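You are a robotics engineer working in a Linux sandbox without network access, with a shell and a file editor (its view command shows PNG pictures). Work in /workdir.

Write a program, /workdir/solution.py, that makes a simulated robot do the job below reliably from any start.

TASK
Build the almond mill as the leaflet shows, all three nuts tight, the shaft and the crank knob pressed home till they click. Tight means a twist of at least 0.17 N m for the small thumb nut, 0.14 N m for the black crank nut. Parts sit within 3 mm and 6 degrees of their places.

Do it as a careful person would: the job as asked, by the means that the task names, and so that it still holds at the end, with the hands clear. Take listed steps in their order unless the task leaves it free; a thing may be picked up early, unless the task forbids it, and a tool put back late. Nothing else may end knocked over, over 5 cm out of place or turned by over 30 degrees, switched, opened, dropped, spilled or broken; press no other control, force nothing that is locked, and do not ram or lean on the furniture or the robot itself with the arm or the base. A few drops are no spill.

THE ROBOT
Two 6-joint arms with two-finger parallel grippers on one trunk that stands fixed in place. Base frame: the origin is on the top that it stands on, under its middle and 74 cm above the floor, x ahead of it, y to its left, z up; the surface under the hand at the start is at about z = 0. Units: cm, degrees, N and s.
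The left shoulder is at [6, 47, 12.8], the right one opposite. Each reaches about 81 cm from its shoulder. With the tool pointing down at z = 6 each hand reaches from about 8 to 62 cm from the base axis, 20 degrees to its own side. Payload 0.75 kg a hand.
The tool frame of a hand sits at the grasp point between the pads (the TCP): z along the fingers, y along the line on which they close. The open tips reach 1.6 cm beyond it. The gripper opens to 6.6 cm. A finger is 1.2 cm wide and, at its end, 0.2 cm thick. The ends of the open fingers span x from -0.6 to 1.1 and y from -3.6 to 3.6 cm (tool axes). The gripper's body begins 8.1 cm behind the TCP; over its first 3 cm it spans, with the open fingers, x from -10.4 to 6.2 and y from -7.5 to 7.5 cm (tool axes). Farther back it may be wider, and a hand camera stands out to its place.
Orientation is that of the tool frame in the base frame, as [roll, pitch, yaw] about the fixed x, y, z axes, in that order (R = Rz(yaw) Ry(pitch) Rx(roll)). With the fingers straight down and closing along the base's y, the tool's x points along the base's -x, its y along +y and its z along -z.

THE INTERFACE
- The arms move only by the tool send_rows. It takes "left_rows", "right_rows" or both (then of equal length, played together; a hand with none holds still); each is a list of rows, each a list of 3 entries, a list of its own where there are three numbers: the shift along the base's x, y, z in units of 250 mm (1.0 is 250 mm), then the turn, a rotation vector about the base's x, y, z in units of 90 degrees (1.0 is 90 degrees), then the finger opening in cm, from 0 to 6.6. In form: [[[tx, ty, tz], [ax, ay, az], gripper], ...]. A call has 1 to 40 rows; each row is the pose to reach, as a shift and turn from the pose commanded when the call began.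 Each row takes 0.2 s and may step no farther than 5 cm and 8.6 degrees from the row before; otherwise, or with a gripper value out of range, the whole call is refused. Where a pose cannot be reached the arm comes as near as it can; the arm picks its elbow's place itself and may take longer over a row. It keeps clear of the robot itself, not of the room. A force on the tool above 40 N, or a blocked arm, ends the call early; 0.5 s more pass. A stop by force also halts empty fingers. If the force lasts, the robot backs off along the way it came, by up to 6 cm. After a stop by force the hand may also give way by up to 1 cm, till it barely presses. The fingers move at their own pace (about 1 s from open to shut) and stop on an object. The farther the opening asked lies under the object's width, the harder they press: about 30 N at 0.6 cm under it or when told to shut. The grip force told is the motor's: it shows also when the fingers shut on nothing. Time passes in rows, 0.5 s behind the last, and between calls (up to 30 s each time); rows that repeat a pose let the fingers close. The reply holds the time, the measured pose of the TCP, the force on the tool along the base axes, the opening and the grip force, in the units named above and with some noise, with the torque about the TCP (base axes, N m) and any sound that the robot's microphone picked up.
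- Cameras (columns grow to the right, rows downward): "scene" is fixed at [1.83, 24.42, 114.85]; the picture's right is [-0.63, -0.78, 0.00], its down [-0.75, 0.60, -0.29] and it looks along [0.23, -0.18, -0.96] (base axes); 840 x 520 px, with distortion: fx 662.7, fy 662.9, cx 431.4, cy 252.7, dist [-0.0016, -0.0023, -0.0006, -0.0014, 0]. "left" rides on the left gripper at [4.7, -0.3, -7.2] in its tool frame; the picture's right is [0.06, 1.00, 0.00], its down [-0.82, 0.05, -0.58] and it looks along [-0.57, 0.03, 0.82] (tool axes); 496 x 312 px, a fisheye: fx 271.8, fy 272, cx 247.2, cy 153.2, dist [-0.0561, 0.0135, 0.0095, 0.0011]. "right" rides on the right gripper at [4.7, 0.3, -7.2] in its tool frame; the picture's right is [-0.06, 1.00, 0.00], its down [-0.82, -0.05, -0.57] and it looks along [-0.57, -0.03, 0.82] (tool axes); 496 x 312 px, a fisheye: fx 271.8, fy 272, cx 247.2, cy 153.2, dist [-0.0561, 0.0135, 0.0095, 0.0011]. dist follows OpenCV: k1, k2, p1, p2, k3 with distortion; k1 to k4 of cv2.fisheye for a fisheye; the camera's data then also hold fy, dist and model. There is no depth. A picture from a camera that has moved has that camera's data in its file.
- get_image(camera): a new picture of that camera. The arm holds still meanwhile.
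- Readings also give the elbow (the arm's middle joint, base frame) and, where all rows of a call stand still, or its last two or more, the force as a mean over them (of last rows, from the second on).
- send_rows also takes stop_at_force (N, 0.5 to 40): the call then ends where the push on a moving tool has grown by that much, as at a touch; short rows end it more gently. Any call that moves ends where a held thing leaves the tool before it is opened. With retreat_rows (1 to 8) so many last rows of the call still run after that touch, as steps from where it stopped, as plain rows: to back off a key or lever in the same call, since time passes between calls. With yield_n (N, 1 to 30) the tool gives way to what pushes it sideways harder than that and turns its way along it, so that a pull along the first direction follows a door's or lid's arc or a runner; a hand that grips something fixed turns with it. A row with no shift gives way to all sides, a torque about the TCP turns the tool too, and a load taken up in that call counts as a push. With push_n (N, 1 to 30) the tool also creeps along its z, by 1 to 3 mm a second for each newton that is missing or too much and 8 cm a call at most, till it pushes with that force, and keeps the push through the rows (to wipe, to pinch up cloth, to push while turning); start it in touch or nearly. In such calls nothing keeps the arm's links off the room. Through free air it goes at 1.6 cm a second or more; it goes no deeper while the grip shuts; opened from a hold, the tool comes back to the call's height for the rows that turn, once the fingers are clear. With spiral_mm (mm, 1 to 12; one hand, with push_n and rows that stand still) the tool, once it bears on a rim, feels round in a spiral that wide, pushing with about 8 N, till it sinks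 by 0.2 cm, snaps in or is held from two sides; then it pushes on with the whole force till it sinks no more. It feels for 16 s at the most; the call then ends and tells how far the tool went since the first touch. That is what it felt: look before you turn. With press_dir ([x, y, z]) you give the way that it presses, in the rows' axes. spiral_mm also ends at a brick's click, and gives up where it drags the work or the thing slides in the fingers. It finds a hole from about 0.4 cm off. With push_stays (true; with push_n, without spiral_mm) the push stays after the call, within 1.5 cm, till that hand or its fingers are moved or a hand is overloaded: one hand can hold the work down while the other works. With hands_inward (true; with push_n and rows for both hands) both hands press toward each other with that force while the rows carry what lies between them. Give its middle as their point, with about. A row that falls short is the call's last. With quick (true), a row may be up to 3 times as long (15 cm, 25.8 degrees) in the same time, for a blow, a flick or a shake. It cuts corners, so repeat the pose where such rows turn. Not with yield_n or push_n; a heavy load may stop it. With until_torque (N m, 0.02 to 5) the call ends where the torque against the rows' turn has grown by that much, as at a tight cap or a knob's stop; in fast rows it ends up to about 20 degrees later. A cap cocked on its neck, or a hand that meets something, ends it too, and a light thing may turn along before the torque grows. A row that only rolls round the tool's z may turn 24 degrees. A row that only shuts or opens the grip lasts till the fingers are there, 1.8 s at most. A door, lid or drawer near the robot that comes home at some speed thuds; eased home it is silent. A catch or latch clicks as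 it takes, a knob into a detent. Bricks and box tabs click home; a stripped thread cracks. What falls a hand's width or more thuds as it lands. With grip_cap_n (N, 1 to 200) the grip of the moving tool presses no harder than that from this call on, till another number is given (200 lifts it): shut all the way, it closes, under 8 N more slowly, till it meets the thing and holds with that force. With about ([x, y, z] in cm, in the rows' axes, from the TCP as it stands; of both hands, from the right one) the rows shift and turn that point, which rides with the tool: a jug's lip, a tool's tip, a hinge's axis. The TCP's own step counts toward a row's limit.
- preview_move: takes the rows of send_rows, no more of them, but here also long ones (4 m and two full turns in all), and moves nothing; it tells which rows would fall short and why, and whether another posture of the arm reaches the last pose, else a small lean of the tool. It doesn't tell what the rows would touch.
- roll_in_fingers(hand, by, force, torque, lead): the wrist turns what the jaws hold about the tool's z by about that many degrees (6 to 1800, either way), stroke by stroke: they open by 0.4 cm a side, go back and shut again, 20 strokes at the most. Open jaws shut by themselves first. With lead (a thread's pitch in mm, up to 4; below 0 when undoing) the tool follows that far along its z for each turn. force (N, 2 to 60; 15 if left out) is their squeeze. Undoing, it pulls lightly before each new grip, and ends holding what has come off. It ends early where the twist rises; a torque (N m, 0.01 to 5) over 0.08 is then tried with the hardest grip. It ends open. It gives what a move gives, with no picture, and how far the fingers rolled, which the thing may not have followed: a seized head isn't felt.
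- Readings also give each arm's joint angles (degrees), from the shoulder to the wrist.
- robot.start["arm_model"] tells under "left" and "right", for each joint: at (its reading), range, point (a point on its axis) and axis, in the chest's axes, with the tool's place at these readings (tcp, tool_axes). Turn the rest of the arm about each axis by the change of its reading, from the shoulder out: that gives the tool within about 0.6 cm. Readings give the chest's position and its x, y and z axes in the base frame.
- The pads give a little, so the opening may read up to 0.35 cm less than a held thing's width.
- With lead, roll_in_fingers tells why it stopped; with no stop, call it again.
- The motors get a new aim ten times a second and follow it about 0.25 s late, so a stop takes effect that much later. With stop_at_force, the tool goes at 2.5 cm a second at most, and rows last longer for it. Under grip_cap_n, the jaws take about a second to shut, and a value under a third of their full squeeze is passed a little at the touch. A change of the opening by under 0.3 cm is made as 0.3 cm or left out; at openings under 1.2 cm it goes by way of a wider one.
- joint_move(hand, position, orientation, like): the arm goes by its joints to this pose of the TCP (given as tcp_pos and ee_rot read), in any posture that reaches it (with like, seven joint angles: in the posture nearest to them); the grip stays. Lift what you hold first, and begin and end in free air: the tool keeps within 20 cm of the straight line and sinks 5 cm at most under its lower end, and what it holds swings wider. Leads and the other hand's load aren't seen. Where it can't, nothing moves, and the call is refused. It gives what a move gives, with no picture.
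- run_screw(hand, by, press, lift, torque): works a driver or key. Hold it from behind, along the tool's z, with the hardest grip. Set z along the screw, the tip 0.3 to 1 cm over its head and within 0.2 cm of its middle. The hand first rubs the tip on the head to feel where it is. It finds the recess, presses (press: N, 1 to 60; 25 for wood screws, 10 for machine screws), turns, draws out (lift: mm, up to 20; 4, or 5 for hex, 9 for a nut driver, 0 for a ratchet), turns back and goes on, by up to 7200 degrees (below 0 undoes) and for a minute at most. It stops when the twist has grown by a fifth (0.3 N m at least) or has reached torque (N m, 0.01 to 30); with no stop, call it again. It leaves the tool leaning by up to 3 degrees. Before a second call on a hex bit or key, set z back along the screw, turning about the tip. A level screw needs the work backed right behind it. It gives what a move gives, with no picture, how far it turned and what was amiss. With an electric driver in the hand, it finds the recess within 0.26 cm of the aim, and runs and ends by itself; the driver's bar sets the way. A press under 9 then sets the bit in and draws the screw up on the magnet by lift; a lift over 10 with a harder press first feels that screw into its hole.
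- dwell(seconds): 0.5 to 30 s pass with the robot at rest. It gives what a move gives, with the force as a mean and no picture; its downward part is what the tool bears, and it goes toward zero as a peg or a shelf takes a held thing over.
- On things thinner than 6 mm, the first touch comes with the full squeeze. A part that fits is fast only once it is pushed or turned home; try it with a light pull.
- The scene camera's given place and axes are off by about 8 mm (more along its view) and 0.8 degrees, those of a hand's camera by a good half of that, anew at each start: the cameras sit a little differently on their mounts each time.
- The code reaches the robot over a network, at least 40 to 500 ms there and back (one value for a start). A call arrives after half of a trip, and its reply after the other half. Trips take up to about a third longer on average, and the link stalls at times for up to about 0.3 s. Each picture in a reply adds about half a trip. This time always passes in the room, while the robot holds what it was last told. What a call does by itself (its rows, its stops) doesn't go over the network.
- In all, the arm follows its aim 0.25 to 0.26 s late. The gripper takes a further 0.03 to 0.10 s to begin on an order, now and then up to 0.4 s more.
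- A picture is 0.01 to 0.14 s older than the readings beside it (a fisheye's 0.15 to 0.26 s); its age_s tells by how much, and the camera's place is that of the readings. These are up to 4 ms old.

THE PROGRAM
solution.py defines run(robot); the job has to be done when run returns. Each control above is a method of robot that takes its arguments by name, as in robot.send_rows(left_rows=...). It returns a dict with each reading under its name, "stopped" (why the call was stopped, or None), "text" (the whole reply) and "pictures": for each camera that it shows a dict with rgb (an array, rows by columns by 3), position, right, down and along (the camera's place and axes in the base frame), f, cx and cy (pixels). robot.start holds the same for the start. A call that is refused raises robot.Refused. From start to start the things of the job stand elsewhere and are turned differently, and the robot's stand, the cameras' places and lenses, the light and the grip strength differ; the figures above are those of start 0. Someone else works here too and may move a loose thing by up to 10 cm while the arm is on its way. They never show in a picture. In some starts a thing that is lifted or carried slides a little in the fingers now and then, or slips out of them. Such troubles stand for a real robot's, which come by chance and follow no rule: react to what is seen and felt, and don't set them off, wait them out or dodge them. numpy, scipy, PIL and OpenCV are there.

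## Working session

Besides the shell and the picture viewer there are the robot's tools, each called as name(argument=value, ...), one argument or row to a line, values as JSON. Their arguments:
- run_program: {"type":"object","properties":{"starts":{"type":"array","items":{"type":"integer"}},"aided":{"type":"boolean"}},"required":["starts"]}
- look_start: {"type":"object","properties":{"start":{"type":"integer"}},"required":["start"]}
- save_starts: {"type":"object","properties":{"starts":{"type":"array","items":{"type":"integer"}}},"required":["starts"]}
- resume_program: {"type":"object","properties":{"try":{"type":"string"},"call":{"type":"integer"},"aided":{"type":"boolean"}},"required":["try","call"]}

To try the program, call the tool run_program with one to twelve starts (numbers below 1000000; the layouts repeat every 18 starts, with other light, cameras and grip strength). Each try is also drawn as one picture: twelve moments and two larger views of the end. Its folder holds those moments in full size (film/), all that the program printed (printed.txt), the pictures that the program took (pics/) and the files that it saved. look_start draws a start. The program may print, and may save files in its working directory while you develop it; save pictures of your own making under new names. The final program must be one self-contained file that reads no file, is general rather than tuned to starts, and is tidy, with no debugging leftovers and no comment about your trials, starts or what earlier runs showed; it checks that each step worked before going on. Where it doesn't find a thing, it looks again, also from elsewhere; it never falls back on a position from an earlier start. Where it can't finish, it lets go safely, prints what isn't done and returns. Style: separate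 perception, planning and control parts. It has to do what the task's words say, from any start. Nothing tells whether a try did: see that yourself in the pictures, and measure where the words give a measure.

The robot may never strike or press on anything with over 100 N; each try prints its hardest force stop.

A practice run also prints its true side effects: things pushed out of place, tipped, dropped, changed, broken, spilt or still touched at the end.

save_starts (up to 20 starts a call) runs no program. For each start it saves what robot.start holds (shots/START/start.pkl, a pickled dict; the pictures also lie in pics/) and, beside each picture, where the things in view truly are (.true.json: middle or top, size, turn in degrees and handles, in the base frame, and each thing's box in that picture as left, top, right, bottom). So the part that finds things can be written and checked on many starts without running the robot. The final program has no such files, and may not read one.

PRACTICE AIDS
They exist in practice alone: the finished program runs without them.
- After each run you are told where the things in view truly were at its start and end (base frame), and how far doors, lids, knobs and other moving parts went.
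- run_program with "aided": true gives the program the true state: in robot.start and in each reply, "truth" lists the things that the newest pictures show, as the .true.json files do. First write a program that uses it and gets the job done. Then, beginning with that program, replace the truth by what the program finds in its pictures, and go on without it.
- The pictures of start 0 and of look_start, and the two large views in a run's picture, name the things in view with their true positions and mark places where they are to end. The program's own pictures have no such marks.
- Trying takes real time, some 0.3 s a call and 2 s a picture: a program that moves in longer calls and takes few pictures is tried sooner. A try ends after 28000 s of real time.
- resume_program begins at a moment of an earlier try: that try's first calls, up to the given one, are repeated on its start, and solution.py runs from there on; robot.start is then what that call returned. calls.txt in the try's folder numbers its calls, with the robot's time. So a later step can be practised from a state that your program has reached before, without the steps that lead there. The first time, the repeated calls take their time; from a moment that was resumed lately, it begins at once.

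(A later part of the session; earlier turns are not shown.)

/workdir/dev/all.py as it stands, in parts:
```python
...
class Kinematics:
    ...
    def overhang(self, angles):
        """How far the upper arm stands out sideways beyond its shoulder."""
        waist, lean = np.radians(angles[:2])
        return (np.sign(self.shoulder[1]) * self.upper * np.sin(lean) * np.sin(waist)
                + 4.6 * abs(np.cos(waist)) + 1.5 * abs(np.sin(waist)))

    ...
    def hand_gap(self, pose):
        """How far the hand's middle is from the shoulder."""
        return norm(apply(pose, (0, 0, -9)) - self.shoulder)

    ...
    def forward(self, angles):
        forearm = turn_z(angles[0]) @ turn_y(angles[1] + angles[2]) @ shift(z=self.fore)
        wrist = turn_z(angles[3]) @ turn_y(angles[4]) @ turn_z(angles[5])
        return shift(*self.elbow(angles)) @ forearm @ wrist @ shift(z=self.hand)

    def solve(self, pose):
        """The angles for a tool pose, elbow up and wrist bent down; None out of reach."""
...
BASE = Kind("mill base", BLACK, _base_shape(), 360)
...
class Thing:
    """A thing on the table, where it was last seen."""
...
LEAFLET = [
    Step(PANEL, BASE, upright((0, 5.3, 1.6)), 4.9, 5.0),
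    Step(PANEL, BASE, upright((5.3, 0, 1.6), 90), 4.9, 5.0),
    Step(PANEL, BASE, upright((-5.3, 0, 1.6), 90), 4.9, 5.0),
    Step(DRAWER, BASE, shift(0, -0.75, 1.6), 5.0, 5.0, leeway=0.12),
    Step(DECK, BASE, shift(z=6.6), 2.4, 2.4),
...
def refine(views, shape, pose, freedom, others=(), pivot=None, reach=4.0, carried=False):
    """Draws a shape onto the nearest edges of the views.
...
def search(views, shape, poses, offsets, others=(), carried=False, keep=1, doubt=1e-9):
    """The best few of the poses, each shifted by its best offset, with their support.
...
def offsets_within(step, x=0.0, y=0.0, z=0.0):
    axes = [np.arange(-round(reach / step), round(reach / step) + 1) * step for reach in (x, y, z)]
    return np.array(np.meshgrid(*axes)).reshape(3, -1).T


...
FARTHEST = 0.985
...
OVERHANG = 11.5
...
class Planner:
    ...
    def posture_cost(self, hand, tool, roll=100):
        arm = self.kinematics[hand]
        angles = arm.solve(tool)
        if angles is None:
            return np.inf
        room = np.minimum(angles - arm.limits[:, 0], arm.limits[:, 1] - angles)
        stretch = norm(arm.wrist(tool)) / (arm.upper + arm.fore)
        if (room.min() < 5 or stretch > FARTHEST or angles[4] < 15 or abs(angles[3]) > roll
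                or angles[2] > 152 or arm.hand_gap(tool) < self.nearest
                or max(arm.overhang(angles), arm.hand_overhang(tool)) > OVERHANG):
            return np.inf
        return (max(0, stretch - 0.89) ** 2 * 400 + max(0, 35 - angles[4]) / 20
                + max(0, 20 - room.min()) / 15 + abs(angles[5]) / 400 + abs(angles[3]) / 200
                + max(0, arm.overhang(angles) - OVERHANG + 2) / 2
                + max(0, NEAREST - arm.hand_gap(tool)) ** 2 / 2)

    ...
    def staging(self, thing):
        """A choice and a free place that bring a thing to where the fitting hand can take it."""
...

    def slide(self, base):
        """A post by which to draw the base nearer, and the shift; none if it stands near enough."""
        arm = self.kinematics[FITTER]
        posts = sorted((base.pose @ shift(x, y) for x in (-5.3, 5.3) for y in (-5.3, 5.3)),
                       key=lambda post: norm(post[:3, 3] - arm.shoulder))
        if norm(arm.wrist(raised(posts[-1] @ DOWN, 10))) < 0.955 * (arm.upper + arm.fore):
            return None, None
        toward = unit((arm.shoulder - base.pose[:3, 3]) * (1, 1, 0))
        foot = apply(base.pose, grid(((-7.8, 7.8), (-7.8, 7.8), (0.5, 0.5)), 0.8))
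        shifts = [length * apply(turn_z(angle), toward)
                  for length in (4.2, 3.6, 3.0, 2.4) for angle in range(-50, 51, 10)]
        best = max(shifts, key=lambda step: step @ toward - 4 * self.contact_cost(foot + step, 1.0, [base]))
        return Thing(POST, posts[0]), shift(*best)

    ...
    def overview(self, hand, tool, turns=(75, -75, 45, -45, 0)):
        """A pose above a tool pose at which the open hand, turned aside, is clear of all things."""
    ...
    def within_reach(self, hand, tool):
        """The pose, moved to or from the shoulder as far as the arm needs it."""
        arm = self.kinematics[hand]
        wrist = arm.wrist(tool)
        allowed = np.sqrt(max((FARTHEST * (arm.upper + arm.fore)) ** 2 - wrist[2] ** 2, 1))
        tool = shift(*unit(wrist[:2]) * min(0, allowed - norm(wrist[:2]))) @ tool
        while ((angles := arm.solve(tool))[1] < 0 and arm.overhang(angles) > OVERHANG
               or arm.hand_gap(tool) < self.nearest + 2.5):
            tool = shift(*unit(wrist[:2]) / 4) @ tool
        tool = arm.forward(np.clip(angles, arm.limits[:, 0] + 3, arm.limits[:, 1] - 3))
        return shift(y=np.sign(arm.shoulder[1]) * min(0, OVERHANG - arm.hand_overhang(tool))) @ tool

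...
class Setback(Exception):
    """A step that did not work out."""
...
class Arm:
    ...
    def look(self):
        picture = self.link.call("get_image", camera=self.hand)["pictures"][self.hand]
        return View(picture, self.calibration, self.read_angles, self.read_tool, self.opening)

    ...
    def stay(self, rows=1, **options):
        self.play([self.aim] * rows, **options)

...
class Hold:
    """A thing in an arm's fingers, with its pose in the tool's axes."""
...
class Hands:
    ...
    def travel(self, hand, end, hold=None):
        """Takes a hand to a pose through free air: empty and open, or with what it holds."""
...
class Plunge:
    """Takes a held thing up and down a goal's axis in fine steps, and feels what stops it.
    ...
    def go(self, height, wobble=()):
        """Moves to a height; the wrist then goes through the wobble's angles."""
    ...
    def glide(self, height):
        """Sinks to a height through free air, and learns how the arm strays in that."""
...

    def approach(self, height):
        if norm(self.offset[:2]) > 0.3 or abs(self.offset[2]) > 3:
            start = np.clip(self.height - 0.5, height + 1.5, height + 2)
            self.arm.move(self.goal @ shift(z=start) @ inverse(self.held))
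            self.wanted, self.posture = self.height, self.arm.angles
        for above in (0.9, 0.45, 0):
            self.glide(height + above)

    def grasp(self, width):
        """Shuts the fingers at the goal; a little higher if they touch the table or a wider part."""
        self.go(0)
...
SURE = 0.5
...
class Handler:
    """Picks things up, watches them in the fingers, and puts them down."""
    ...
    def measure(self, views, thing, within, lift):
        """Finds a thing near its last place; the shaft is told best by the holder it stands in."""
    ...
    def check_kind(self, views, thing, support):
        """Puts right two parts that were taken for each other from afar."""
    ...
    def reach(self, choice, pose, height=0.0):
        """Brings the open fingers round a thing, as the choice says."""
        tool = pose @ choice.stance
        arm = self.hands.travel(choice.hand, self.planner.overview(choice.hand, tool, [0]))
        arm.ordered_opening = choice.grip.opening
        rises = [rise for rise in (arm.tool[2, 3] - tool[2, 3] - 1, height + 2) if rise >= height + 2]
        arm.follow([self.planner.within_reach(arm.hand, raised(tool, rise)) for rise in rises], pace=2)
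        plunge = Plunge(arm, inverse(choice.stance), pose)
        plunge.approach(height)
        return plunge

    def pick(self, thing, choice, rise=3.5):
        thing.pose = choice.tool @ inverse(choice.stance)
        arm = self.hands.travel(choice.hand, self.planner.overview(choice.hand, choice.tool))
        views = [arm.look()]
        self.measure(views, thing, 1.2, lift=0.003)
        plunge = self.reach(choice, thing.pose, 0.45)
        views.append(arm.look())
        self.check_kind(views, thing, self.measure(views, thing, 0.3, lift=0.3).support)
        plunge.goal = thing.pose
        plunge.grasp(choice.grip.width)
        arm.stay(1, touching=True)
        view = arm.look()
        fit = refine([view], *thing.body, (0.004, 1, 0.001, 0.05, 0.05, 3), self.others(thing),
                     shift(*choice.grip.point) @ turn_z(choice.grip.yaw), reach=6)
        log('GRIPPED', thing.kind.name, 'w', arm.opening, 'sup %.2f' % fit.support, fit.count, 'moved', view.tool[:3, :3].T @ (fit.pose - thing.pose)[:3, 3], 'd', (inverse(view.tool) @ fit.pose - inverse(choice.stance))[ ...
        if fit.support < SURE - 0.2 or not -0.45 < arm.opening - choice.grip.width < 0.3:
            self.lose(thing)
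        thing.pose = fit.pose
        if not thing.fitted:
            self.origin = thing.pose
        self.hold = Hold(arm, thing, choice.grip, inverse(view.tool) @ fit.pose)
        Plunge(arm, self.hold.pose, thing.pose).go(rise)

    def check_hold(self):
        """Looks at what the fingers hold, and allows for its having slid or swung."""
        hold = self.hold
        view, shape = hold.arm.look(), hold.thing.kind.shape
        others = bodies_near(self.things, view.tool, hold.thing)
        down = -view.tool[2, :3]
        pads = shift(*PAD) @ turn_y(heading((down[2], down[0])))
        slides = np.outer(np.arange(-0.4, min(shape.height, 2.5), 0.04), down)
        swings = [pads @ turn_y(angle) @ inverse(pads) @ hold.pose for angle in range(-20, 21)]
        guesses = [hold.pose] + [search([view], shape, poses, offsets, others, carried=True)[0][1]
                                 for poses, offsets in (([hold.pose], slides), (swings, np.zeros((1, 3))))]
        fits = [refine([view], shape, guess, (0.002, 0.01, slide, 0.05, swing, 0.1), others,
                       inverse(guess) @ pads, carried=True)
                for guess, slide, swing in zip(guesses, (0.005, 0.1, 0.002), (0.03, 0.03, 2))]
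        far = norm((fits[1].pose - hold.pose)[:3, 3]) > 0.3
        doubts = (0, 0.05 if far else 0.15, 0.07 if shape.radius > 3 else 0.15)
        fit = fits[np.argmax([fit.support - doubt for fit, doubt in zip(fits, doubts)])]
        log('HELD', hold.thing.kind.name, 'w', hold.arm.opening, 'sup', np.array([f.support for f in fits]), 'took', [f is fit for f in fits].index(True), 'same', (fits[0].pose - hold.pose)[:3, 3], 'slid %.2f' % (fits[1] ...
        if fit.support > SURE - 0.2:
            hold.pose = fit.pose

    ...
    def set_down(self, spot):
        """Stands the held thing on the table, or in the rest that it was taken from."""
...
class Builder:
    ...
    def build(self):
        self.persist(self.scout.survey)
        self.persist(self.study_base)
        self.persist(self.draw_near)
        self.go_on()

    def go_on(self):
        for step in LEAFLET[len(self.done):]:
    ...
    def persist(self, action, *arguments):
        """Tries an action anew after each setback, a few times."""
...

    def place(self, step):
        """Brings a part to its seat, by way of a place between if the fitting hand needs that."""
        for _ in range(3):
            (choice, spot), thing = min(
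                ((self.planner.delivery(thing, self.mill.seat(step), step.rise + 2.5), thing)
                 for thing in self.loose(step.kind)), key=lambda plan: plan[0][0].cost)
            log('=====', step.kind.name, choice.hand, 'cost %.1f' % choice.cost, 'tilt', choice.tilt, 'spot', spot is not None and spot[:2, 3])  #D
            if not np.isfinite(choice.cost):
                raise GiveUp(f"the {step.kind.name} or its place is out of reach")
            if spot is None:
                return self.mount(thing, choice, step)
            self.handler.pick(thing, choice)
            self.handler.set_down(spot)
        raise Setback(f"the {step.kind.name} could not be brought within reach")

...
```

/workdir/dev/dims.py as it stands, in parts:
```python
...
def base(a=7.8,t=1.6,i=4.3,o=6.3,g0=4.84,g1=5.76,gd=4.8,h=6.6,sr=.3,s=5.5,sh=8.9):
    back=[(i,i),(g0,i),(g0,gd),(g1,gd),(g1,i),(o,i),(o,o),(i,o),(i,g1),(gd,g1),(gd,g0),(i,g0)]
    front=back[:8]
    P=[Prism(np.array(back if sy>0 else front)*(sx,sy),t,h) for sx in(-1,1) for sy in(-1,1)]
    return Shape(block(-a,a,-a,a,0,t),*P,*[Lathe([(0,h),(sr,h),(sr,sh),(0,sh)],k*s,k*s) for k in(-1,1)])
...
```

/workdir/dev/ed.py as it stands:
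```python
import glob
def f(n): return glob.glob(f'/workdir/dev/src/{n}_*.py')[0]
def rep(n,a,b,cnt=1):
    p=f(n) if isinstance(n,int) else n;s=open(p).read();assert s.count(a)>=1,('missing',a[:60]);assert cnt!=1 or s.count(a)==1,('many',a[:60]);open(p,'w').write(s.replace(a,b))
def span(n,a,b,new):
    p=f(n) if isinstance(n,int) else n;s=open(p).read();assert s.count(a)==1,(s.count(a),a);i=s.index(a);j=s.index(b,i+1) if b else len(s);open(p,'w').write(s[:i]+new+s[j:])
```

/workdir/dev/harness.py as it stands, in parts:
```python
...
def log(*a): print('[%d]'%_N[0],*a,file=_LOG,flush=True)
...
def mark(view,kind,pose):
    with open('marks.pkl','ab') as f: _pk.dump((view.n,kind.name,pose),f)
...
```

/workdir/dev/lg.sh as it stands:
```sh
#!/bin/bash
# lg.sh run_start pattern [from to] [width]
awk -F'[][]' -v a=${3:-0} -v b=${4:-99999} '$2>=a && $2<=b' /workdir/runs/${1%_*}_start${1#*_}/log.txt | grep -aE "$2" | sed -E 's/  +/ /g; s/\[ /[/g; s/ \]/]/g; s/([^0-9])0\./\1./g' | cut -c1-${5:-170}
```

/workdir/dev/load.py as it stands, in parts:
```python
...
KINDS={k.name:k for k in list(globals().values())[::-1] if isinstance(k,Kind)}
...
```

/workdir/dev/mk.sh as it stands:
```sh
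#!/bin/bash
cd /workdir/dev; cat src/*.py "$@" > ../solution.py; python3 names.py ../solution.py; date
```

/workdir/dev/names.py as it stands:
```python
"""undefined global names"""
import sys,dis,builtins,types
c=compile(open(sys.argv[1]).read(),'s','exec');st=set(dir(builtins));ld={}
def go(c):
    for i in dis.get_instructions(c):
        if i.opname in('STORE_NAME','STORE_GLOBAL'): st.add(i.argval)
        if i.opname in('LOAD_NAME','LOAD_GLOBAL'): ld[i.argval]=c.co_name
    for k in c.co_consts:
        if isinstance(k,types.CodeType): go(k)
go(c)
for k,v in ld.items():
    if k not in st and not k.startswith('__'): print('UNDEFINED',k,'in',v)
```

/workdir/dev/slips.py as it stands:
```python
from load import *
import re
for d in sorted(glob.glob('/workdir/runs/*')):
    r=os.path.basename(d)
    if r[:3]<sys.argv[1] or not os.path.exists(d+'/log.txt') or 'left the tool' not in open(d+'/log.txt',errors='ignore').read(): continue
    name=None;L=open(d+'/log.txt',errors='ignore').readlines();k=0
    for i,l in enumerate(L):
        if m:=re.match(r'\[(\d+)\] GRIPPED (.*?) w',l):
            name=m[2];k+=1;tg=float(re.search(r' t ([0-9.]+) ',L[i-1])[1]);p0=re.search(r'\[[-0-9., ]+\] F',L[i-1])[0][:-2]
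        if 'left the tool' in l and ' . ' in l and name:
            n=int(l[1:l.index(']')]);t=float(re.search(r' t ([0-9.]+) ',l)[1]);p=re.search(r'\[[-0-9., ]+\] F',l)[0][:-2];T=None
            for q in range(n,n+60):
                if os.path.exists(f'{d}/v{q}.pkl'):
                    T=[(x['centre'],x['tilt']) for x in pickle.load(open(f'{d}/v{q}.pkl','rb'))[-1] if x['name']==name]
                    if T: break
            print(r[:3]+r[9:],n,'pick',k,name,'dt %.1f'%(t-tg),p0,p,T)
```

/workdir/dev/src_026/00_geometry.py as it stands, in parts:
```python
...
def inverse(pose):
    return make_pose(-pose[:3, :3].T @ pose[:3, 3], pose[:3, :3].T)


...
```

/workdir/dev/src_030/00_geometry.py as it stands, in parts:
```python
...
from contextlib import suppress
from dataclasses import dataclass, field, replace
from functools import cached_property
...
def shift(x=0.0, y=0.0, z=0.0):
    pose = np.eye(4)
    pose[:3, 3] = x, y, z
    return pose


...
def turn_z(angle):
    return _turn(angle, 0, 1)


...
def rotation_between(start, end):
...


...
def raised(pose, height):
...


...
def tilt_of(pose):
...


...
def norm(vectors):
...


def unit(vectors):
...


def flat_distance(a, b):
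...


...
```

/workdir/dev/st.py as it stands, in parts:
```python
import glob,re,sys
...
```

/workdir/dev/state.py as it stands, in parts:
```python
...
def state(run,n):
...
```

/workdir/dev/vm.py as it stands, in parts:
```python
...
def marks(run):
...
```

```bash
cd /workdir/dev; cat > e.py <<'E'
from ed import *
rep(30,'''    def slide(self, base):''','''    def hemmed_in(self, base):
        """The loose parts that would be hard to get at beside the mill, as it is by their step."""
        seats, later = {BASE: base.pose}, copy(self)
        for step in LEAFLET:
            for thing in self.things:
                if (thing.kind is step.kind and not thing.kind.rest
                        and flat_distance(thing.pose, base.pose) < 18
                        and later.staging(thing)[0].cost > max(3, self.staging(thing)[0].cost + 1.5)):
                    yield thing
            seats[step.kind] = seats[step.guide] @ step.seat
            later.things = later.things + [Thing(step.kind, seats[step.kind])]

    def slide(self, base):''')
rep('/workdir/dev/src/00_geometry.py','from dataclasses','from copy import copy\nfrom dataclasses')
rep(50,'''        self.persist(self.draw_near)
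''','''        self.persist(self.draw_near)
        with suppress(GiveUp):
            self.persist(self.make_room)
''')
rep(50,'''    def place(self, step):''','''    def make_room(self):
        """Moves aside the parts that lie so near the base that the mill would come in the way."""
        for thing in self.planner.hemmed_in(self.mill.parts[BASE]):
            choice, spot = self.planner.staging(thing)
            log('===== ROOM', thing.kind.name, choice.hand, 'cost %.1f' % choice.cost, 'tilt', choice.tilt, 'spot', spot[:2, 3])  #D
            self.handler.pick(thing, choice)
            self.handler.set_down(spot)

    def place(self, step):''')
rep(50,'''        plunge.approach(height)
        return plunge
''','''        plunge.approach(height, wary=True)
        return plunge
''')
span(50,'    def pick(self, thing, choice, rise=3.5):','    def check_hold','''    def pick(self, thing, choice, rise=3.5):
        self.planner.failures.append(choice.tool)
        thing.pose = choice.tool @ inverse(choice.stance)
        arm = self.hands.travel(choice.hand, self.planner.overview(choice.hand, choice.tool))
        views = [arm.look()]
        self.measure(views, thing, 1.2, lift=0.003)
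        plunge = self.reach(choice, thing.pose, 0.45)
        views.append(arm.look())
        self.check_kind(views, thing, self.measure(views, thing, 0.3, lift=0.3).support)
        plunge.goal = thing.pose
        plunge.grasp(choice.grip.width)
        arm.stay(1, touching=True)
        view = arm.look()
        fit = self.in_fingers(view, thing, choice.grip)
        log('GRIPPED', thing.kind.name, 'w', arm.opening, 'sup %.2f' % fit.support, fit.count, 'tilt %.1f' % tilt_of(fit.pose), 'moved', view.tool[:3, :3].T @ (fit.pose - thing.pose)[:3, 3], 'd', (inverse(view.tool) @ fit.pose - inverse(choice.stance))[:3, 3]); mark(view, thing.kind, fit.pose)  #D
        if fit.support < SURE - 0.2 or not -0.45 < arm.opening - choice.grip.width < 0.3:
            raise Setback(f"the fingers get no good hold of the {thing.kind.name}")
        self.planner.failures.pop()
        thing.pose = fit.pose
        if not thing.fitted:
            self.origin = thing.pose
        self.hold = Hold(arm, thing, choice.grip, inverse(view.tool) @ fit.pose)
        Plunge(arm, self.hold.pose, thing.pose).go(rise)

    def in_fingers(self, view, thing, grip):
        """Finds a thing that the shutting fingers may have pushed along the table."""
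        pads, others = shift(*grip.point) @ turn_z(grip.yaw), self.others(thing)
        _, pushed = search([view], thing.kind.shape, [thing.pose], offsets_within(0.04, 0.4, 0.4), others)[0]
        near, far = (refine([view], thing.kind.shape, pose, (across, 1, 0.001, 0.05, 0.05, 3), others, pads, reach)
                     for pose, across, reach in ((thing.pose, 0.004, 6), (pushed, 0.05, 4)))
        return far if far.support > near.support + 0.15 else near

''')
rep(45,'''    def approach(self, height):
''','''    def approach(self, height, wary=False):
        """Comes down to a height; if wary, a touch on the way is a setback."""
''')
rep(45,'''            self.glide(height + above)
''','''            self.glide(height + above)
            if wary and self.bearing > 4 and self.height > self.wanted + 0.3:
                raise Setback("something is in the hand's way")
''')
span(30,'        wrist = arm.wrist(tool)\n        allowed','        tool = arm.forward(np.clip','''        longest = FARTHEST * (arm.upper + arm.fore)
        tool = raised(tool, min(0, longest - 5 - arm.wrist(tool)[2]))
        wrist = arm.wrist(tool)
        outward = unit(wrist[:2])
        tool = shift(*outward * min(0, np.sqrt(longest ** 2 - wrist[2] ** 2) - norm(wrist[:2]))) @ tool
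        angles = arm.solve(tool)
        while norm(arm.wrist(tool)) < longest and (
                angles is None or angles[1] < 0 and arm.overhang(angles) > OVERHANG
                or arm.hand_gap(tool) < self.nearest + 2.5):
            tool = shift(*outward / 4) @ tool
            angles = arm.solve(tool)
''')
rep(30,'''        angles = arm.solve(tool)

        def free(''','''        angles = arm.solve(self.within_reach(hand, tool))

        def free(''')
E
python3 e.py; cat > t.py <<'E'
from state import *
from vm import marks
for run,a,n in (('030_start26',693,698),('030_start27',869,873),('030_start27',842,846),('030_start28',870,874),('030_start31',953,957),('030_start33',812,816),('030_start30',1151,1155),('030_start31',1113,1117)):
    P,things,parts,d=state(run,n);M=marks(run);k,p=[(k,p) for m,k,p in M if m==a][0];kind=KINDS[k];t=[t for t in things if t.kind is kind][0];t.pose=p
    H=Handler.__new__(Handler);H.things=things;v=view(run,n)
    g=min(kind.grips,key=lambda g:norm(rotation_between(p@g.tool(0),v.tool)))
    f=H.in_fingers(v,t,g);print(run,k,'%.2f'%f.support,v.tool[:3,:3].T@(f.pose-p)[:3,3],[(x['centre'],x['tilt']) for w in (view(run,a),v) for x in w.truth if x['name']==k])
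    pads=shift(*g.point)@turn_z(g.yaw)
    f=refine([v],kind.shape,p,(.1,1,.1,2,2,3),H.others(t),pads,8);print('    loose %.2f'%f.support,v.tool[:3,:3].T@(f.pose-p)[:3,3],v.tool[:3,:3].T@rotation_between(p,f.pose))
E
python3 t.py
```

```text
030_start26 cone burr 0.56 [-0.09  0.    0.01] [([44.9, 6.7, 1.1], 0), ([44.9, 6.7, 1.1], 0)]
    loose 0.59 [-0.06  0.   -0.11] [-1.02 -1.46  0.15]
030_start27 copper hopper 0.71 [ 0.51  0.04 -0.  ] [([16.7, -6.5, 2.4], 0), ([16.3, -6.1, 2.4], 0)]
    loose 0.38 [ 0.35 -0.12  0.11] [-1.    2.73  1.26]
030_start27 copper hopper 0.85 [ 0.42 -0.06 -0.  ] [([38.4, -22.1, 2.4], 0), ([38.1, -22.4, 2.4], 0)]
    loose 0.55 [0.29 0.13 0.14] [ 2.33  1.   -2.21]
030_start28 copper hopper 0.81 [ 0.52 -0.06 -0.01] [([16.2, -6.2, 2.4], 0), ([16.4, -5.7, 2.4], 1)]
    loose 0.48 [0.37 0.13 0.16] [ 1.57  2.72 -1.5 ]
030_start31 copper hopper 0.81 [ 0.5  0.1 -0. ] [([20.0, -3.7, 2.4], 0), ([19.7, -3.3, 2.4], 0)]
    loose 0.46 [ 0.34 -0.03  0.15] [-1.81  2.36  1.55]
030_start33 copper hopper 0.74 [ 0.45  0.1  -0.01] [([15.3, -2.7, 2.4], 0), ([15.3, -2.2, 2.4], 0)]
    loose 0.55 [ 0.42  0.1  -0.02] [-2.7   1.62  3.12]
030_start30 copper spacer 0.69 [-0.1 -0.1 -0. ] [([26.6, -1.9, 0.4], 0), ([26.5, -2.0, 0.4], 0)]
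    loose 0.84 [-0.17 -0.07  0.09] [-1.28 -1.64 -0.01]
030_start31 brass bush 0.76 [ 0.16 -0.5  -0.05] [([26.3, 5.7, 0.8], 0), ([25.9, 6.0, 0.8], 0)]
    loose 0.23 [ 0.06 -0.13  0.02] [ 0.26 -0.67 -0.1 ]
```

```bash
cd /workdir/dev; ./mk.sh harness.py; cp -r src src_034
```

```text
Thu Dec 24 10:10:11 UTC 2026
```

run_program(
  starts=[39,42,43,44,48,50,51,52],
  aided=true,
)

```text
start 39: the program ran to its end; ended at 2317 s after 1530 calls; force stops 0; side effects: none; picture: runs/034_start39/film.png
truly, at the start (base frame, cm): mill base middle [30.9, 4.2, 4.5], turned -162.0 degrees; side panel middle [35.6, 21.5, 2.9], turned -90.0 degrees; side panel middle [39.6, 21.5, 2.9], turned -90.0 degrees; side panel middle [43.6, 21.5, 2.9], turned -90.0 degrees; meal drawer middle [11.0, 22.2, 2.4], turned -95.0 degrees; green deck plate middle [43.2, 35.1, 1.1], turned -87.0 degrees; cone burr middle [17.4, -0.2, 1.1], turned 30.0 degrees; ring burr middle [10.5, -0.8, 1.1], turned -8.0 degrees; feed worm middle [33.2, -8.8, 1.1], turned 19.0 degrees; copper hopper middle [36.3, -29.9, 2.4], turned -93.0 degrees; black bridge middle [24.3, -31.7, 0.7], turned -111.0 degrees; brass bush middle [8.5, -15.2, 0.8], turned -84.0 degrees; mill crank middle [22.2, -13.5, 1.1], turned -116.0 degrees; copper spacer middle [28.7, -16.2, 0.4], turned 139.0 degrees; small thumb nut middle [4.1, 32.5, 0.8], turned 174.0 degrees; small thumb nut middle [24.6, 21.2, 0.8], turned -159.0 degrees
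truly, at the end (base frame, cm): mill base middle [28.7, 7.1, 4.5], turned -163.0 degrees; side panel middle [30.3, 1.9, 4.1], turned 17.0 degrees; side panel middle [23.6, 5.5, 4.1], turned -73.0 degrees; meal drawer middle [28.3, 8.6, 4.0], turned -163.0 degrees; green deck plate middle [28.7, 7.0, 7.7], turned -163.0 degrees; cone burr middle [28.7, 6.9, 9.3], turned 53.0 degrees; ring burr middle [28.7, 6.9, 8.7], turned -96.0 degrees; feed worm middle [28.7, 6.9, 11.4], turned 54.0 degrees; copper hopper middle [28.7, 6.9, 11.2], turned 30.0 degrees; black bridge middle [28.8, 6.9, 13.8], turned 17.0 degrees; brass bush middle [28.7, 7.0, 14.5], turned -75.0 degrees; mill crank middle [25.5, 6.0, 16.2], turned -163.0 degrees; copper spacer middle [28.7, 6.9, 16.8], turned -176.0 degrees; small thumb nut middle [25.1, 0.2, 8.3], turned -110.0 degrees; small thumb nut middle [32.4, 13.9, 8.3], turned -178.0 degrees; mill shaft middle [28.7, 7.0, 12.7], turned 52.0 degrees

start 42: the program ran to its end; ended at 2849 s after 1655 calls; force stops 0; side effects: none; picture: runs/034_start42/film.png
truly, at the start (base frame, cm): mill base middle [34.4, 7.6, 4.5], turned -90.0 degrees; side panel middle [40.6, 26.5, 2.9], turned -90.0 degrees; side panel middle [44.6, 26.5, 2.9], turned -90.0 degrees; side panel middle [48.6, 26.5, 2.9], turned -90.0 degrees; meal drawer middle [15.0, -0.6, 2.4], turned -93.0 degrees; green deck plate middle [45.1, 46.3, 1.1], turned -131.0 degrees; cone burr middle [46.1, 13.8, 1.1], turned -38.0 degrees; ring burr middle [20.3, 14.4, 1.1], turned -72.0 degrees; feed worm middle [45.4, 7.0, 1.1], turned -130.0 degrees; copper hopper middle [46.3, -23.3, 2.4], turned 165.0 degrees; black bridge middle [35.8, -8.7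, 0.7], turned -131.0 degrees; brass bush middle [21.8, -13.1, 0.8], turned -169.0 degrees; mill crank middle [20.6, -18.6, 1.1], turned -10.0 degrees; copper spacer middle [48.6, -8.4, 0.4], turned -169.0 degrees; small thumb nut middle [9.8, 32.1, 0.8], turned -140.0 degrees; small thumb nut middle [17.2, 31.6, 0.8], turned -73.0 degrees
truly, at the end (base frame, cm): mill base middle [32.4, 10.2, 4.5], turned -89.0 degrees; side panel middle [32.6, 4.9, 4.1], turned 1.0 degrees; meal drawer middle [30.8, 10.2, 4.0], turned -89.0 degrees; green deck plate middle [32.5, 10.1, 7.7], turned 91.0 degrees; cone burr middle [32.5, 10.2, 9.3], turned -51.0 degrees; ring burr middle [32.5, 10.1, 8.7], turned -132.0 degrees; feed worm middle [32.5, 10.2, 11.4], turned 99.0 degrees; copper hopper middle [32.5, 10.0, 11.2], turned -89.0 degrees; black bridge middle [32.5, 10.2, 13.8], turned -89.0 degrees; brass bush middle [32.5, 10.2, 14.5], turned -141.0 degrees; mill crank middle [32.6, 6.8, 16.2], turned -89.0 degrees; copper spacer middle [32.5, 10.1, 16.8], turned -155.0 degrees; small thumb nut middle [38.1, 4.8, 8.3], turned -143.0 degrees; small thumb nut middle [26.8, 15.6, 8.3], turned -91.0 degrees; mill shaft middle [32.5, 10.1, 12.7], turned 72.0 degrees; black crank nut middle [32.5, 10.1, 18.0], turned -81.0 degrees

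start 43: the program ran to its end; ended at 2012 s after 1343 calls; force stops 0; side effects: none; picture: runs/034_start43/film.png
truly, at the start (base frame, cm): mill base middle [39.1, 8.1, 4.5], turned -102.0 degrees; side panel middle [40.6, 26.5, 2.9], turned -90.0 degrees; side panel middle [44.6, 26.5, 2.9], turned -90.0 degrees; side panel middle [48.6, 26.5, 2.9], turned -90.0 degrees; meal drawer middle [8.6, 28.2, 2.4], turned 85.0 degrees; green deck plate middle [33.3, 48.5, 1.1], turned 89.0 degrees; cone burr middle [42.9, -5.6, 1.1], turned 103.0 degrees; ring burr middle [22.7, -4.6, 1.1], turned -145.0 degrees; feed worm middle [34.2, -5.9, 1.1], turned -13.0 degrees; copper hopper middle [45.1, -14.0, 2.4], turned -90.0 degrees; black bridge middle [19.2, -17.3, 0.7], turned -52.0 degrees; brass bush middle [33.0, -17.6, 0.8], turned 35.0 degrees; mill crank middle [37.1, -26.9, 1.1], turned -143.0 degrees; copper spacer middle [46.9, -24.9, 0.4], turned -167.0 degrees; small thumb nut middle [33.6, 30.7, 0.8], turned 174.0 degrees; small thumb nut middle [20.1, 42.2, 0.8], turned 145.0 degrees
truly, at the end (base frame, cm): mill base middle [36.7, 11.0, 4.5], turned -103.0 degrees; side panel middle [35.6, 5.8, 4.1], turned -13.0 degrees; side panel middle [37.9, 16.1, 4.1], turned -13.0 degrees; meal drawer middle [35.3, 11.2, 4.0], turned -103.0 degrees; green deck plate middle [36.8, 10.9, 7.7], turned 77.0 degrees; cone burr middle [36.7, 10.8, 9.3], turned 159.0 degrees; ring burr middle [36.7, 10.9, 8.7], turned -116.0 degrees; feed worm middle [36.7, 10.8, 11.4], turned 40.0 degrees; copper hopper middle [36.8, 10.8, 11.2], turned 13.0 degrees; black bridge middle [36.7, 10.9, 13.8], turned -103.0 degrees; brass bush middle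 [36.8, 10.8, 14.5], turned 97.0 degrees; mill crank middle [36.0, 7.6, 16.1], turned -102.0 degrees; copper spacer middle [36.8, 10.8, 16.9], turned -111.0 degrees; small thumb nut middle [40.9, 4.4, 8.3], turned 130.0 degrees; small thumb nut middle [32.5, 17.5, 8.3], turned 86.0 degrees; mill shaft middle [36.8, 10.9, 12.7], turned -41.0 degrees
Stopped: the black crank nut is not where it should be. Not done: black crank nut, crank knob.

start 44: the program ran to its end; ended at 2295 s after 1413 calls; force stops 0; side effects: none; picture: runs/034_start44/film.png
truly, at the start (base frame, cm): mill base middle [32.0, 3.1, 4.5], turned -92.0 degrees; side panel middle [35.6, 21.5, 2.9], turned -90.0 degrees; side panel middle [39.6, 21.5, 2.9], turned -90.0 degrees; side panel middle [43.6, 21.5, 2.9], turned -90.0 degrees; meal drawer middle [15.9, 19.5, 2.4], turned -97.0 degrees; green deck plate middle [34.6, 41.8, 1.1], turned -172.0 degrees; cone burr middle [44.9, 6.7, 1.1], turned -140.0 degrees; ring burr middle [12.0, -10.1, 1.1], turned 151.0 degrees; feed worm middle [25.1, -7.9, 1.1], turned -100.0 degrees; copper hopper middle [34.2, -17.2, 2.4], turned -67.0 degrees; black bridge middle [21.5, -28.6, 0.7], turned -165.0 degrees; brass bush middle [18.5, -17.3, 0.8], turned -139.0 degrees; mill crank middle [10.3, -20.6, 1.1], turned 88.0 degrees; copper spacer middle [48.1, -26.2, 0.4], turned 167.0 degrees; small thumb nut middle [19.3, 27.7, 0.8], turned -68.0 degrees; small thumb nut middle [3.6, 34.2, 0.8], turned -8.0 degrees
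truly, at the end (base frame, cm): mill base middle [30.5, 6.1, 4.5], turned -93.0 degrees; side panel middle [30.3, 0.7, 4.1], turned -3.0 degrees; meal drawer middle [29.0, 6.2, 4.0], turned -92.0 degrees; green deck plate middle [30.5, 6.0, 7.7], turned 87.0 degrees; cone burr middle [30.5, 6.0, 9.3], turned -113.0 degrees; ring burr middle [30.5, 6.0, 8.7], turned 163.0 degrees; feed worm middle [30.5, 6.1, 11.4], turned -70.0 degrees; copper hopper middle [30.4, 6.0, 11.2], turned 37.0 degrees; black bridge middle [30.6, 6.0, 13.8], turned -93.0 degrees; brass bush middle [30.5, 6.1, 14.5], turned -119.0 degrees; mill crank middle [30.3, 2.7, 16.2], turned -93.0 degrees; copper spacer middle [30.5, 6.0, 16.8], turned -124.0 degrees; small thumb nut middle [35.7, 0.3, 8.3], turned -16.0 degrees; small thumb nut middle [25.3, 11.8, 8.3], turned -25.0 degrees; mill shaft middle [30.5, 6.0, 12.7], turned -151.0 degrees; black crank nut middle [30.5, 6.0, 18.0], turned 129.0 degrees

start 48: the program ran to its end; ended at 2076 s after 1369 calls; force stops 0; side effects: none; picture: runs/034_start48/film.png
truly, at the start (base frame, cm): mill base middle [41.5, 10.8, 4.5], turned 178.0 degrees; side panel middle [40.6, 26.5, 2.9], turned -90.0 degrees; side panel middle [44.6, 26.5, 2.9], turned -90.0 degrees; side panel middle [48.6, 26.5, 2.9], turned -90.0 degrees; meal drawer middle [24.5, 41.1, 2.4], turned -173.0 degrees; green deck plate middle [41.6, 44.8, 1.1], turned 49.0 degrees; cone burr middle [34.3, -14.5, 1.1], turned -148.0 degrees; ring burr middle [20.4, 8.4, 1.1], turned -179.0 degrees; feed worm middle [14.2, -1.6, 1.1], turned 18.0 degrees; copper hopper middle [44.9, -23.7, 2.4], turned -129.0 degrees; black bridge middle [11.9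, -12.6, 0.7], turned 122.0 degrees; brass bush middle [28.2, -4.3, 0.8], turned -162.0 degrees; mill crank middle [27.0, -25.3, 1.1], turned -22.0 degrees; copper spacer middle [34.6, -9.1, 0.4], turned 158.0 degrees; small thumb nut middle [28.5, 27.4, 0.8], turned 61.0 degrees; small thumb nut middle [25.3, 15.6, 0.8], turned 123.0 degrees
truly, at the end (base frame, cm): mill base middle [38.4, 13.0, 4.5], turned 179.0 degrees; side panel middle [38.4, 7.7, 4.1], turned -1.0 degrees; side panel middle [33.1, 13.1, 4.1], turned -91.0 degrees; meal drawer middle [38.5, 14.5, 4.0], turned 178.0 degrees; green deck plate middle [38.4, 13.0, 7.7], turned -1.0 degrees; cone burr middle [38.4, 13.0, 9.3], turned -92.0 degrees; ring burr middle [38.3, 13.0, 8.7], turned -151.0 degrees; feed worm middle [38.5, 13.0, 11.4], turned 46.0 degrees; copper hopper middle [38.3, 12.9, 11.2], turned 19.0 degrees; black bridge middle [38.4, 13.0, 13.8], turned 179.0 degrees; brass bush middle [38.5, 13.0, 14.5], turned -152.0 degrees; mill crank middle [35.1, 13.1, 16.2], turned 178.0 degrees; copper spacer middle [38.4, 13.0, 16.8], turned 172.0 degrees; small thumb nut middle [32.8, 7.6, 8.3], turned 7.0 degrees; small thumb nut middle [44.0, 18.4, 8.3], turned 105.0 degrees; mill shaft middle [38.4, 13.0, 12.7], turned 150.0 degrees

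start 50: the program ran to its end; ended at 1761 s after 1089 calls; force stops 0; side effects: none; picture: runs/034_start50/film.png
truly, at the start (base frame, cm): mill base middle [42.4, 10.4, 4.5], turned -98.0 degrees; side panel middle [40.6, 26.5, 2.9], turned -90.0 degrees; side panel middle [44.6, 26.5, 2.9], turned -90.0 degrees; side panel middle [48.6, 26.5, 2.9], turned -90.0 degrees; meal drawer middle [27.8, 25.7, 2.4], turned -96.0 degrees; green deck plate middle [41.6, 40.5, 1.1], turned -90.0 degrees; cone burr middle [13.3, -4.2, 1.1], turned -171.0 degrees; ring burr middle [11.3, 1.5, 1.1], turned -92.0 degrees; feed worm middle [20.5, 1.3, 1.1], turned -48.0 degrees; copper hopper middle [42.7, -13.6, 2.4], turned -159.0 degrees; black bridge middle [12.9, 14.9, 0.7], turned -88.0 degrees; brass bush middle [19.0, -5.0, 0.8], turned -124.0 degrees; mill crank middle [13.9, -20.0, 1.1], turned -39.0 degrees; copper spacer middle [24.7, -7.9, 0.4], turned 122.0 degrees; small thumb nut middle [17.5, 26.1, 0.8], turned 11.0 degrees; small thumb nut middle [37.2, 52.2, 0.8], turned 151.0 degrees
truly, at the end (base frame, cm): mill base middle [39.2, 12.3, 4.5], turned -94.0 degrees; side panel middle [39.6, 17.6, 4.1], turned -4.0 degrees; meal drawer middle [37.7, 12.4, 4.0], turned -93.0 degrees; green deck plate middle [39.3, 12.2, 7.7], turned -94.0 degrees; cone burr middle [39.2, 12.3, 9.3], turned -128.0 degrees; ring burr middle [39.3, 12.2, 8.7], turned 97.0 degrees; feed worm middle [39.2, 12.2, 11.4], turned -27.0 degrees; copper hopper middle [39.3, 12.2, 11.2], turned -13.0 degrees; black bridge middle [39.2, 12.3, 13.8], turned -94.0 degrees; brass bush middle [10.0, -1.9, 1.1], turned -164.0 degrees; mill crank middle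 [13.9, -20.0, 1.1], turned -39.0 degrees; copper spacer middle [24.7, -7.9, 0.4], turned 122.0 degrees; small thumb nut middle [44.3, 6.5, 8.3], turned 97.0 degrees; small thumb nut middle [34.0, 18.1, 8.3], turned 144.0 degrees; mill shaft middle [39.3, 12.2, 12.7], turned -109.0 degrees; black crank nut middle [26.1, 6.7, 0.8], turned 81.0 degrees
Stopped: the brass bush cannot be found. Not done: brass bush, mill crank, copper spacer, black crank nut, crank knob.

start 51: the program ran to its end; ended at 2293 s after 1969 calls; force stops 0; side effects: none; picture: runs/034_start51/film.png
truly, at the start (base frame, cm): mill base middle [34.6, 10.0, 4.5], turned -90.0 degrees; side panel middle [40.6, 26.5, 2.9], turned -90.0 degrees; side panel middle [44.6, 26.5, 2.9], turned -90.0 degrees; side panel middle [48.6, 26.5, 2.9], turned -90.0 degrees; meal drawer middle [24.8, 28.5, 2.4], turned -156.0 degrees; green deck plate middle [35.8, 50.5, 1.1], turned 127.0 degrees; cone burr middle [47.1, -18.3, 1.1], turned -88.0 degrees; ring burr middle [39.0, -2.6, 1.1], turned 7.0 degrees; feed worm middle [23.0, 13.9, 1.1], turned 55.0 degrees; copper hopper middle [15.3, -2.7, 2.4], turned 78.0 degrees; black bridge middle [38.6, -15.2, 0.7], turned 77.0 degrees; brass bush middle [49.3, 11.2, 0.8], turned -175.0 degrees; mill crank middle [24.6, -9.1, 1.1], turned -89.0 degrees; copper spacer middle [47.5, 3.6, 0.4], turned -107.0 degrees; small thumb nut middle [22.0, 8.3, 0.8], turned -72.0 degrees; small thumb nut middle [15.3, 9.9, 0.8], turned 106.0 degrees
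truly, at the end (base frame, cm): mill base middle [34.6, 10.0, 4.5], turned -90.0 degrees; side panel middle [34.6, 4.7, 4.1], turned 0.0 degrees; meal drawer middle [33.1, 10.0, 4.0], turned -90.0 degrees; green deck plate middle [34.7, 9.9, 7.7], turned 90.0 degrees; cone burr middle [47.1, -18.3, 1.1], turned -88.0 degrees; ring burr middle [39.0, -2.6, 1.1], turned 7.0 degrees; feed worm middle [23.0, 13.9, 1.1], turned 55.0 degrees; copper hopper middle [15.3, -2.7, 2.4], turned 78.0 degrees; black bridge middle [38.6, -15.2, 0.7], turned 77.0 degrees; brass bush middle [49.3, 11.2, 0.8], turned -175.0 degrees; mill crank middle [24.6, -9.1, 1.1], turned -89.0 degrees; copper spacer middle [43.9, 38.3, 0.4], turned 158.0 degrees; small thumb nut middle [29.1, 15.4, 8.4], turned 89.0 degrees; small thumb nut middle [40.1, 4.5, 8.3], turned 114.0 degrees; mill shaft middle [47.6, -3.5, 6.1], turned -90.0 degrees; black crank nut middle [34.7, 24.4, 0.8], turned 120.0 degrees
Stopped: the small thumb nut does not get tight. Not done: small thumb nut, mill shaft, cone burr, ring burr, feed worm, copper hopper, black bridge, brass bush, mill crank, copper spacer, black crank nut, crank knob.

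start 52: the program ran to its end; ended at 1693 s after 1007 calls; force stops 0; side effects: none; picture: runs/034_start52/film.png
truly, at the start (base frame, cm): mill base middle [34.6, 10.0, 4.5], turned -90.0 degrees; side panel middle [40.6, 26.5, 2.9], turned -90.0 degrees; side panel middle [44.6, 26.5, 2.9], turned -90.0 degrees; side panel middle [48.6, 26.5, 2.9], turned -90.0 degrees; meal drawer middle [12.7, 26.4, 2.4], turned 77.0 degrees; green deck plate middle [43.1, 47.7, 1.1], turned 161.0 degrees; cone burr middle [58.2, -14.1, 1.1], turned -152.0 degrees; ring burr middle [19.2, -1.7, 1.1], turned -68.0 degrees; feed worm middle [48.2, 5.5, 1.1], turned 87.0 degrees; copper hopper middle [41.2, -12.6, 2.4], turned -176.0 degrees; black bridge middle [21.7, 12.9, 0.7], turned 106.0 degrees; brass bush middle [33.3, -10.1, 0.8], turned -10.0 degrees; mill crank middle [37.5, -2.0, 1.1], turned -16.0 degrees; copper spacer middle [25.8, -26.2, 0.4], turned 163.0 degrees; small thumb nut middle [28.2, 23.9, 0.8], turned 5.0 degrees; small thumb nut middle [14.2, 37.1, 0.8], turned 52.0 degrees
truly, at the end (base frame, cm): mill base middle [34.6, 10.0, 4.5], turned -90.0 degrees; side panel middle [34.6, 4.7, 4.1], turned 0.0 degrees; meal drawer middle [33.2, 10.0, 4.0], turned -90.0 degrees; green deck plate middle [34.7, 9.9, 7.7], turned 90.0 degrees; cone burr middle [34.7, 9.9, 9.3], turned 50.0 degrees; ring burr middle [34.6, 9.9, 8.7], turned -37.0 degrees; feed worm middle [34.7, 9.9, 11.4], turned 116.0 degrees; copper hopper middle [18.0, -2.3, 3.5], turned -121.0 degrees; black bridge middle [13.4, 10.1, 0.7], turned 106.0 degrees; brass bush middle [33.3, -10.1, 0.8], turned -10.0 degrees; mill crank middle [19.5, 13.9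, 1.1], turned -16.0 degrees; copper spacer middle [25.8, -26.2, 0.4], turned 163.0 degrees; small thumb nut middle [40.1, 4.5, 8.3], turned -33.0 degrees; small thumb nut middle [29.1, 15.5, 8.3], turned 60.0 degrees; mill shaft middle [34.7, 9.9, 12.7], turned -87.0 degrees; black crank nut middle [27.5, 40.4, 0.8], turned -79.0 degrees
Stopped: the copper hopper cannot be found. Not done: copper hopper, black bridge, brass bush, mill crank, copper spacer, black crank nut, crank knob.
```

```bash
cd /workdir/dev; python3 st.py 034; python3 slips.py 034; for s in 39 42 43 44 48 50 51 52; do ./lg.sh 034_$s 'SETBACK|GIVEUP|FOUND|ROOM' 0 9999 110 | sed "s/^/$s /" | head -14; done
```

```text
39 159 pa:68 pa:58 pa:58 dr:69 de:58 n1:!263 n2:F233 sh:x55 co:75 ri:58 wo:111 ho:100 br:104 bu:x102 cr:102 sp:99 bn:383 kn:157 END T=2317
42 179 pa:81 pa:75 pa:70 dr:132 de:71 n1:x354 n2:x421 sh:60 co:81 ri:64 wo:117 ho:114 br:161 bu:121 cr:113 sp:111 bn:402 kn:x115 END T=2849
43 152 pa:j68 pa:56 pa:57 dr:101 de:56 n1:282 n2:x281 sh:x53 co:x110 ri:xxx65 wo:106 ho:r98 br:99 bu:97 cr:99 sp:96 bn:!!F!F!F!GIVEUP T=2012
44 162 pa:64 pa:75 pa:61 dr:62 de:66 n1:!229 n2:272 sh:52 co:!F101 ri:102 wo:114 ho:r106 br:112 bu:x115 cr:104 sp:102 bn:263 kn:128 END T=2295
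48 157 pa:69 pa:55 pa:57 dr:66 de:56 n1:x211 n2:202 sh:xxx64 co:107 ri:55 wo:63 ho:101 br:100 bu:56 cr:104 sp:97 bn:333 kn:114 END T=2076
50 156 pa:57 pa:x66 pa:xx62 dr:55 de:!F96 n1:198 n2:x213 sh:x55 co:62 ri:xx68 wo:60 ho:r96 br:54 bu:!F!!F!GIVEUP T=1761
51 179 pa:57 pa:54 pa:c63 dr:62 de:56 n1:x198 n2:!F!!!!!GIVEUP T=2293
52 201 pa:j64 pa:xj78 pa:61 dr:73 de:63 n1:261 n2:!259 sh:50 co:j123 ri:57 wo:F127 ho:r!GIVEUP T=1693
03450 250 pick 5 green deck plate dt 2.3 [41.69, 40.52, 2.79] [41.71, 40.53, 6.3] [([41.3, 40.5, 1.1], 0)]
03450 925 pick 16 brass bush dt 4.7 [18.27, -5.5, 2.7] [18.2, -4.75, 24.06] [([10.2, -2.1, 0.9], 54)]
03451 452 pick 8 small thumb nut dt 4.1 [22.3, 8.07, 1.99] [24.27, 9.36, 15.19] [([22.0, 5.7, 0.8], 180), ([40.1, 4.5, 8.3], 0)]
03451 1655 pick 9 small thumb nut dt 1219.0 [22.22, 5.51, 1.81] [29.65, 15.25, 10.27] [([29.2, 15.5, 8.4], 180), ([40.1, 4.5, 8.3], 0)]
03452 939 pick 17 copper hopper dt 4.0 [21.68, -1.76, 5.43] [21.52, -1.79, 18.33] [([18.0, -2.3, 3.5], 66)]
39 [259] SETBACK the small thumb nut is not where it should be
39 [454] FOUND small thumb nut [18.51 29.16 .75] yaw .0 tilt .0 ([18.7, 29.1, .8], -161.0, 0)
43 [1298] SETBACK the fingers get no good hold of the black crank nut
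43 [1304] SETBACK the black crank nut is not where it should be
43 [1311] FOUND black crank nut [65.97 31.49 .72] yaw .0 tilt .0 None
43 [1319] SETBACK the black crank nut is not where it should be
43 [1326] FOUND black crank nut [65.95 31.48 .72] yaw .0 tilt .0 None
43 [1329] SETBACK the black crank nut is not where it should be
43 [1336] FOUND black crank nut [65.96 31.47 .72] yaw .0 tilt .0 None
43 [1339] SETBACK the black crank nut is not where it should be
43 [1342] GIVEUP the black crank nut is not where it should be
44 [264] SETBACK the left arm fell short of a pose
44 [676] SETBACK the cone burr is not where it should be
44 [683] FOUND cone burr [44.85 6.78 1.06] yaw -.0 tilt .0 ([44.9, 6.7, 1.1], -140.0, 0)
50 [250] SETBACK the left arm was stopped: stopped in row 5 (left hand): the held thing left the tool; the comman
50 [257] FOUND green deck plate [40.61 40.73 1.04] yaw 90.1 tilt .0 ([41.3, 40.5, 1.1], -90.0, 0)
50 [925] SETBACK the left arm was stopped: stopped in row 8 (left hand): the held thing left the tool; the comman
50 [933] FOUND brass bush [9.34 -1.7 .75] yaw -.0 tilt .0 ([10.2, -2.1, .9], 166.0, 54)
50 [945] SETBACK the fingers get no good hold of the brass bush
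50 [955] SETBACK the brass bush is not where it should be
50 [1011] FOUND brass bush [9.34 -1.57 .75] yaw -.0 tilt .0 ([10.0, -1.9, 1.1], -164.0, 90)
50 [1024] SETBACK the brass bush is not where it should be
50 [1088] GIVEUP the brass bush cannot be found
51 [45] ===== ROOM copper spacer left cost 2.6 tilt -25 spot [44. 38.]
51 [452] SETBACK the left arm was stopped: stopped in row 6 (left hand): the held thing left the tool; the comman
51 [459] FOUND small thumb nut [21.82 5.43 .75] yaw -.0 tilt .0 ([22.0, 5.7, .8], 51.0, 180)
51 [787] SETBACK the small thumb nut does not get tight
51 [1094] SETBACK the small thumb nut does not get tight
51 [1401] SETBACK the small thumb nut does not get tight
51 [1655] SETBACK the left arm was stopped: stopped in row 1 (left hand): the held thing left the tool; the comma
51 [1965] SETBACK the small thumb nut does not get tight
51 [1968] GIVEUP the small thumb nut does not get tight
52 [45] ===== ROOM black bridge left cost .8 tilt -7 spot [14. 10.]
52 [68] ===== ROOM mill crank left cost 1.6 tilt 15 spot [16.8 14.91]
52 [512] SETBACK the left arm fell short of a pose
52 [854] FOUND feed worm [48.71 5.56 1.13] yaw -.0 tilt .0 ([48.2, 5.5, 1.1], 87.0, 0)
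52 [939] SETBACK the left arm was stopped: stopped in row 6 (left hand): the held thing left the tool; the comman
52 [1006] GIVEUP the copper hopper cannot be found
```

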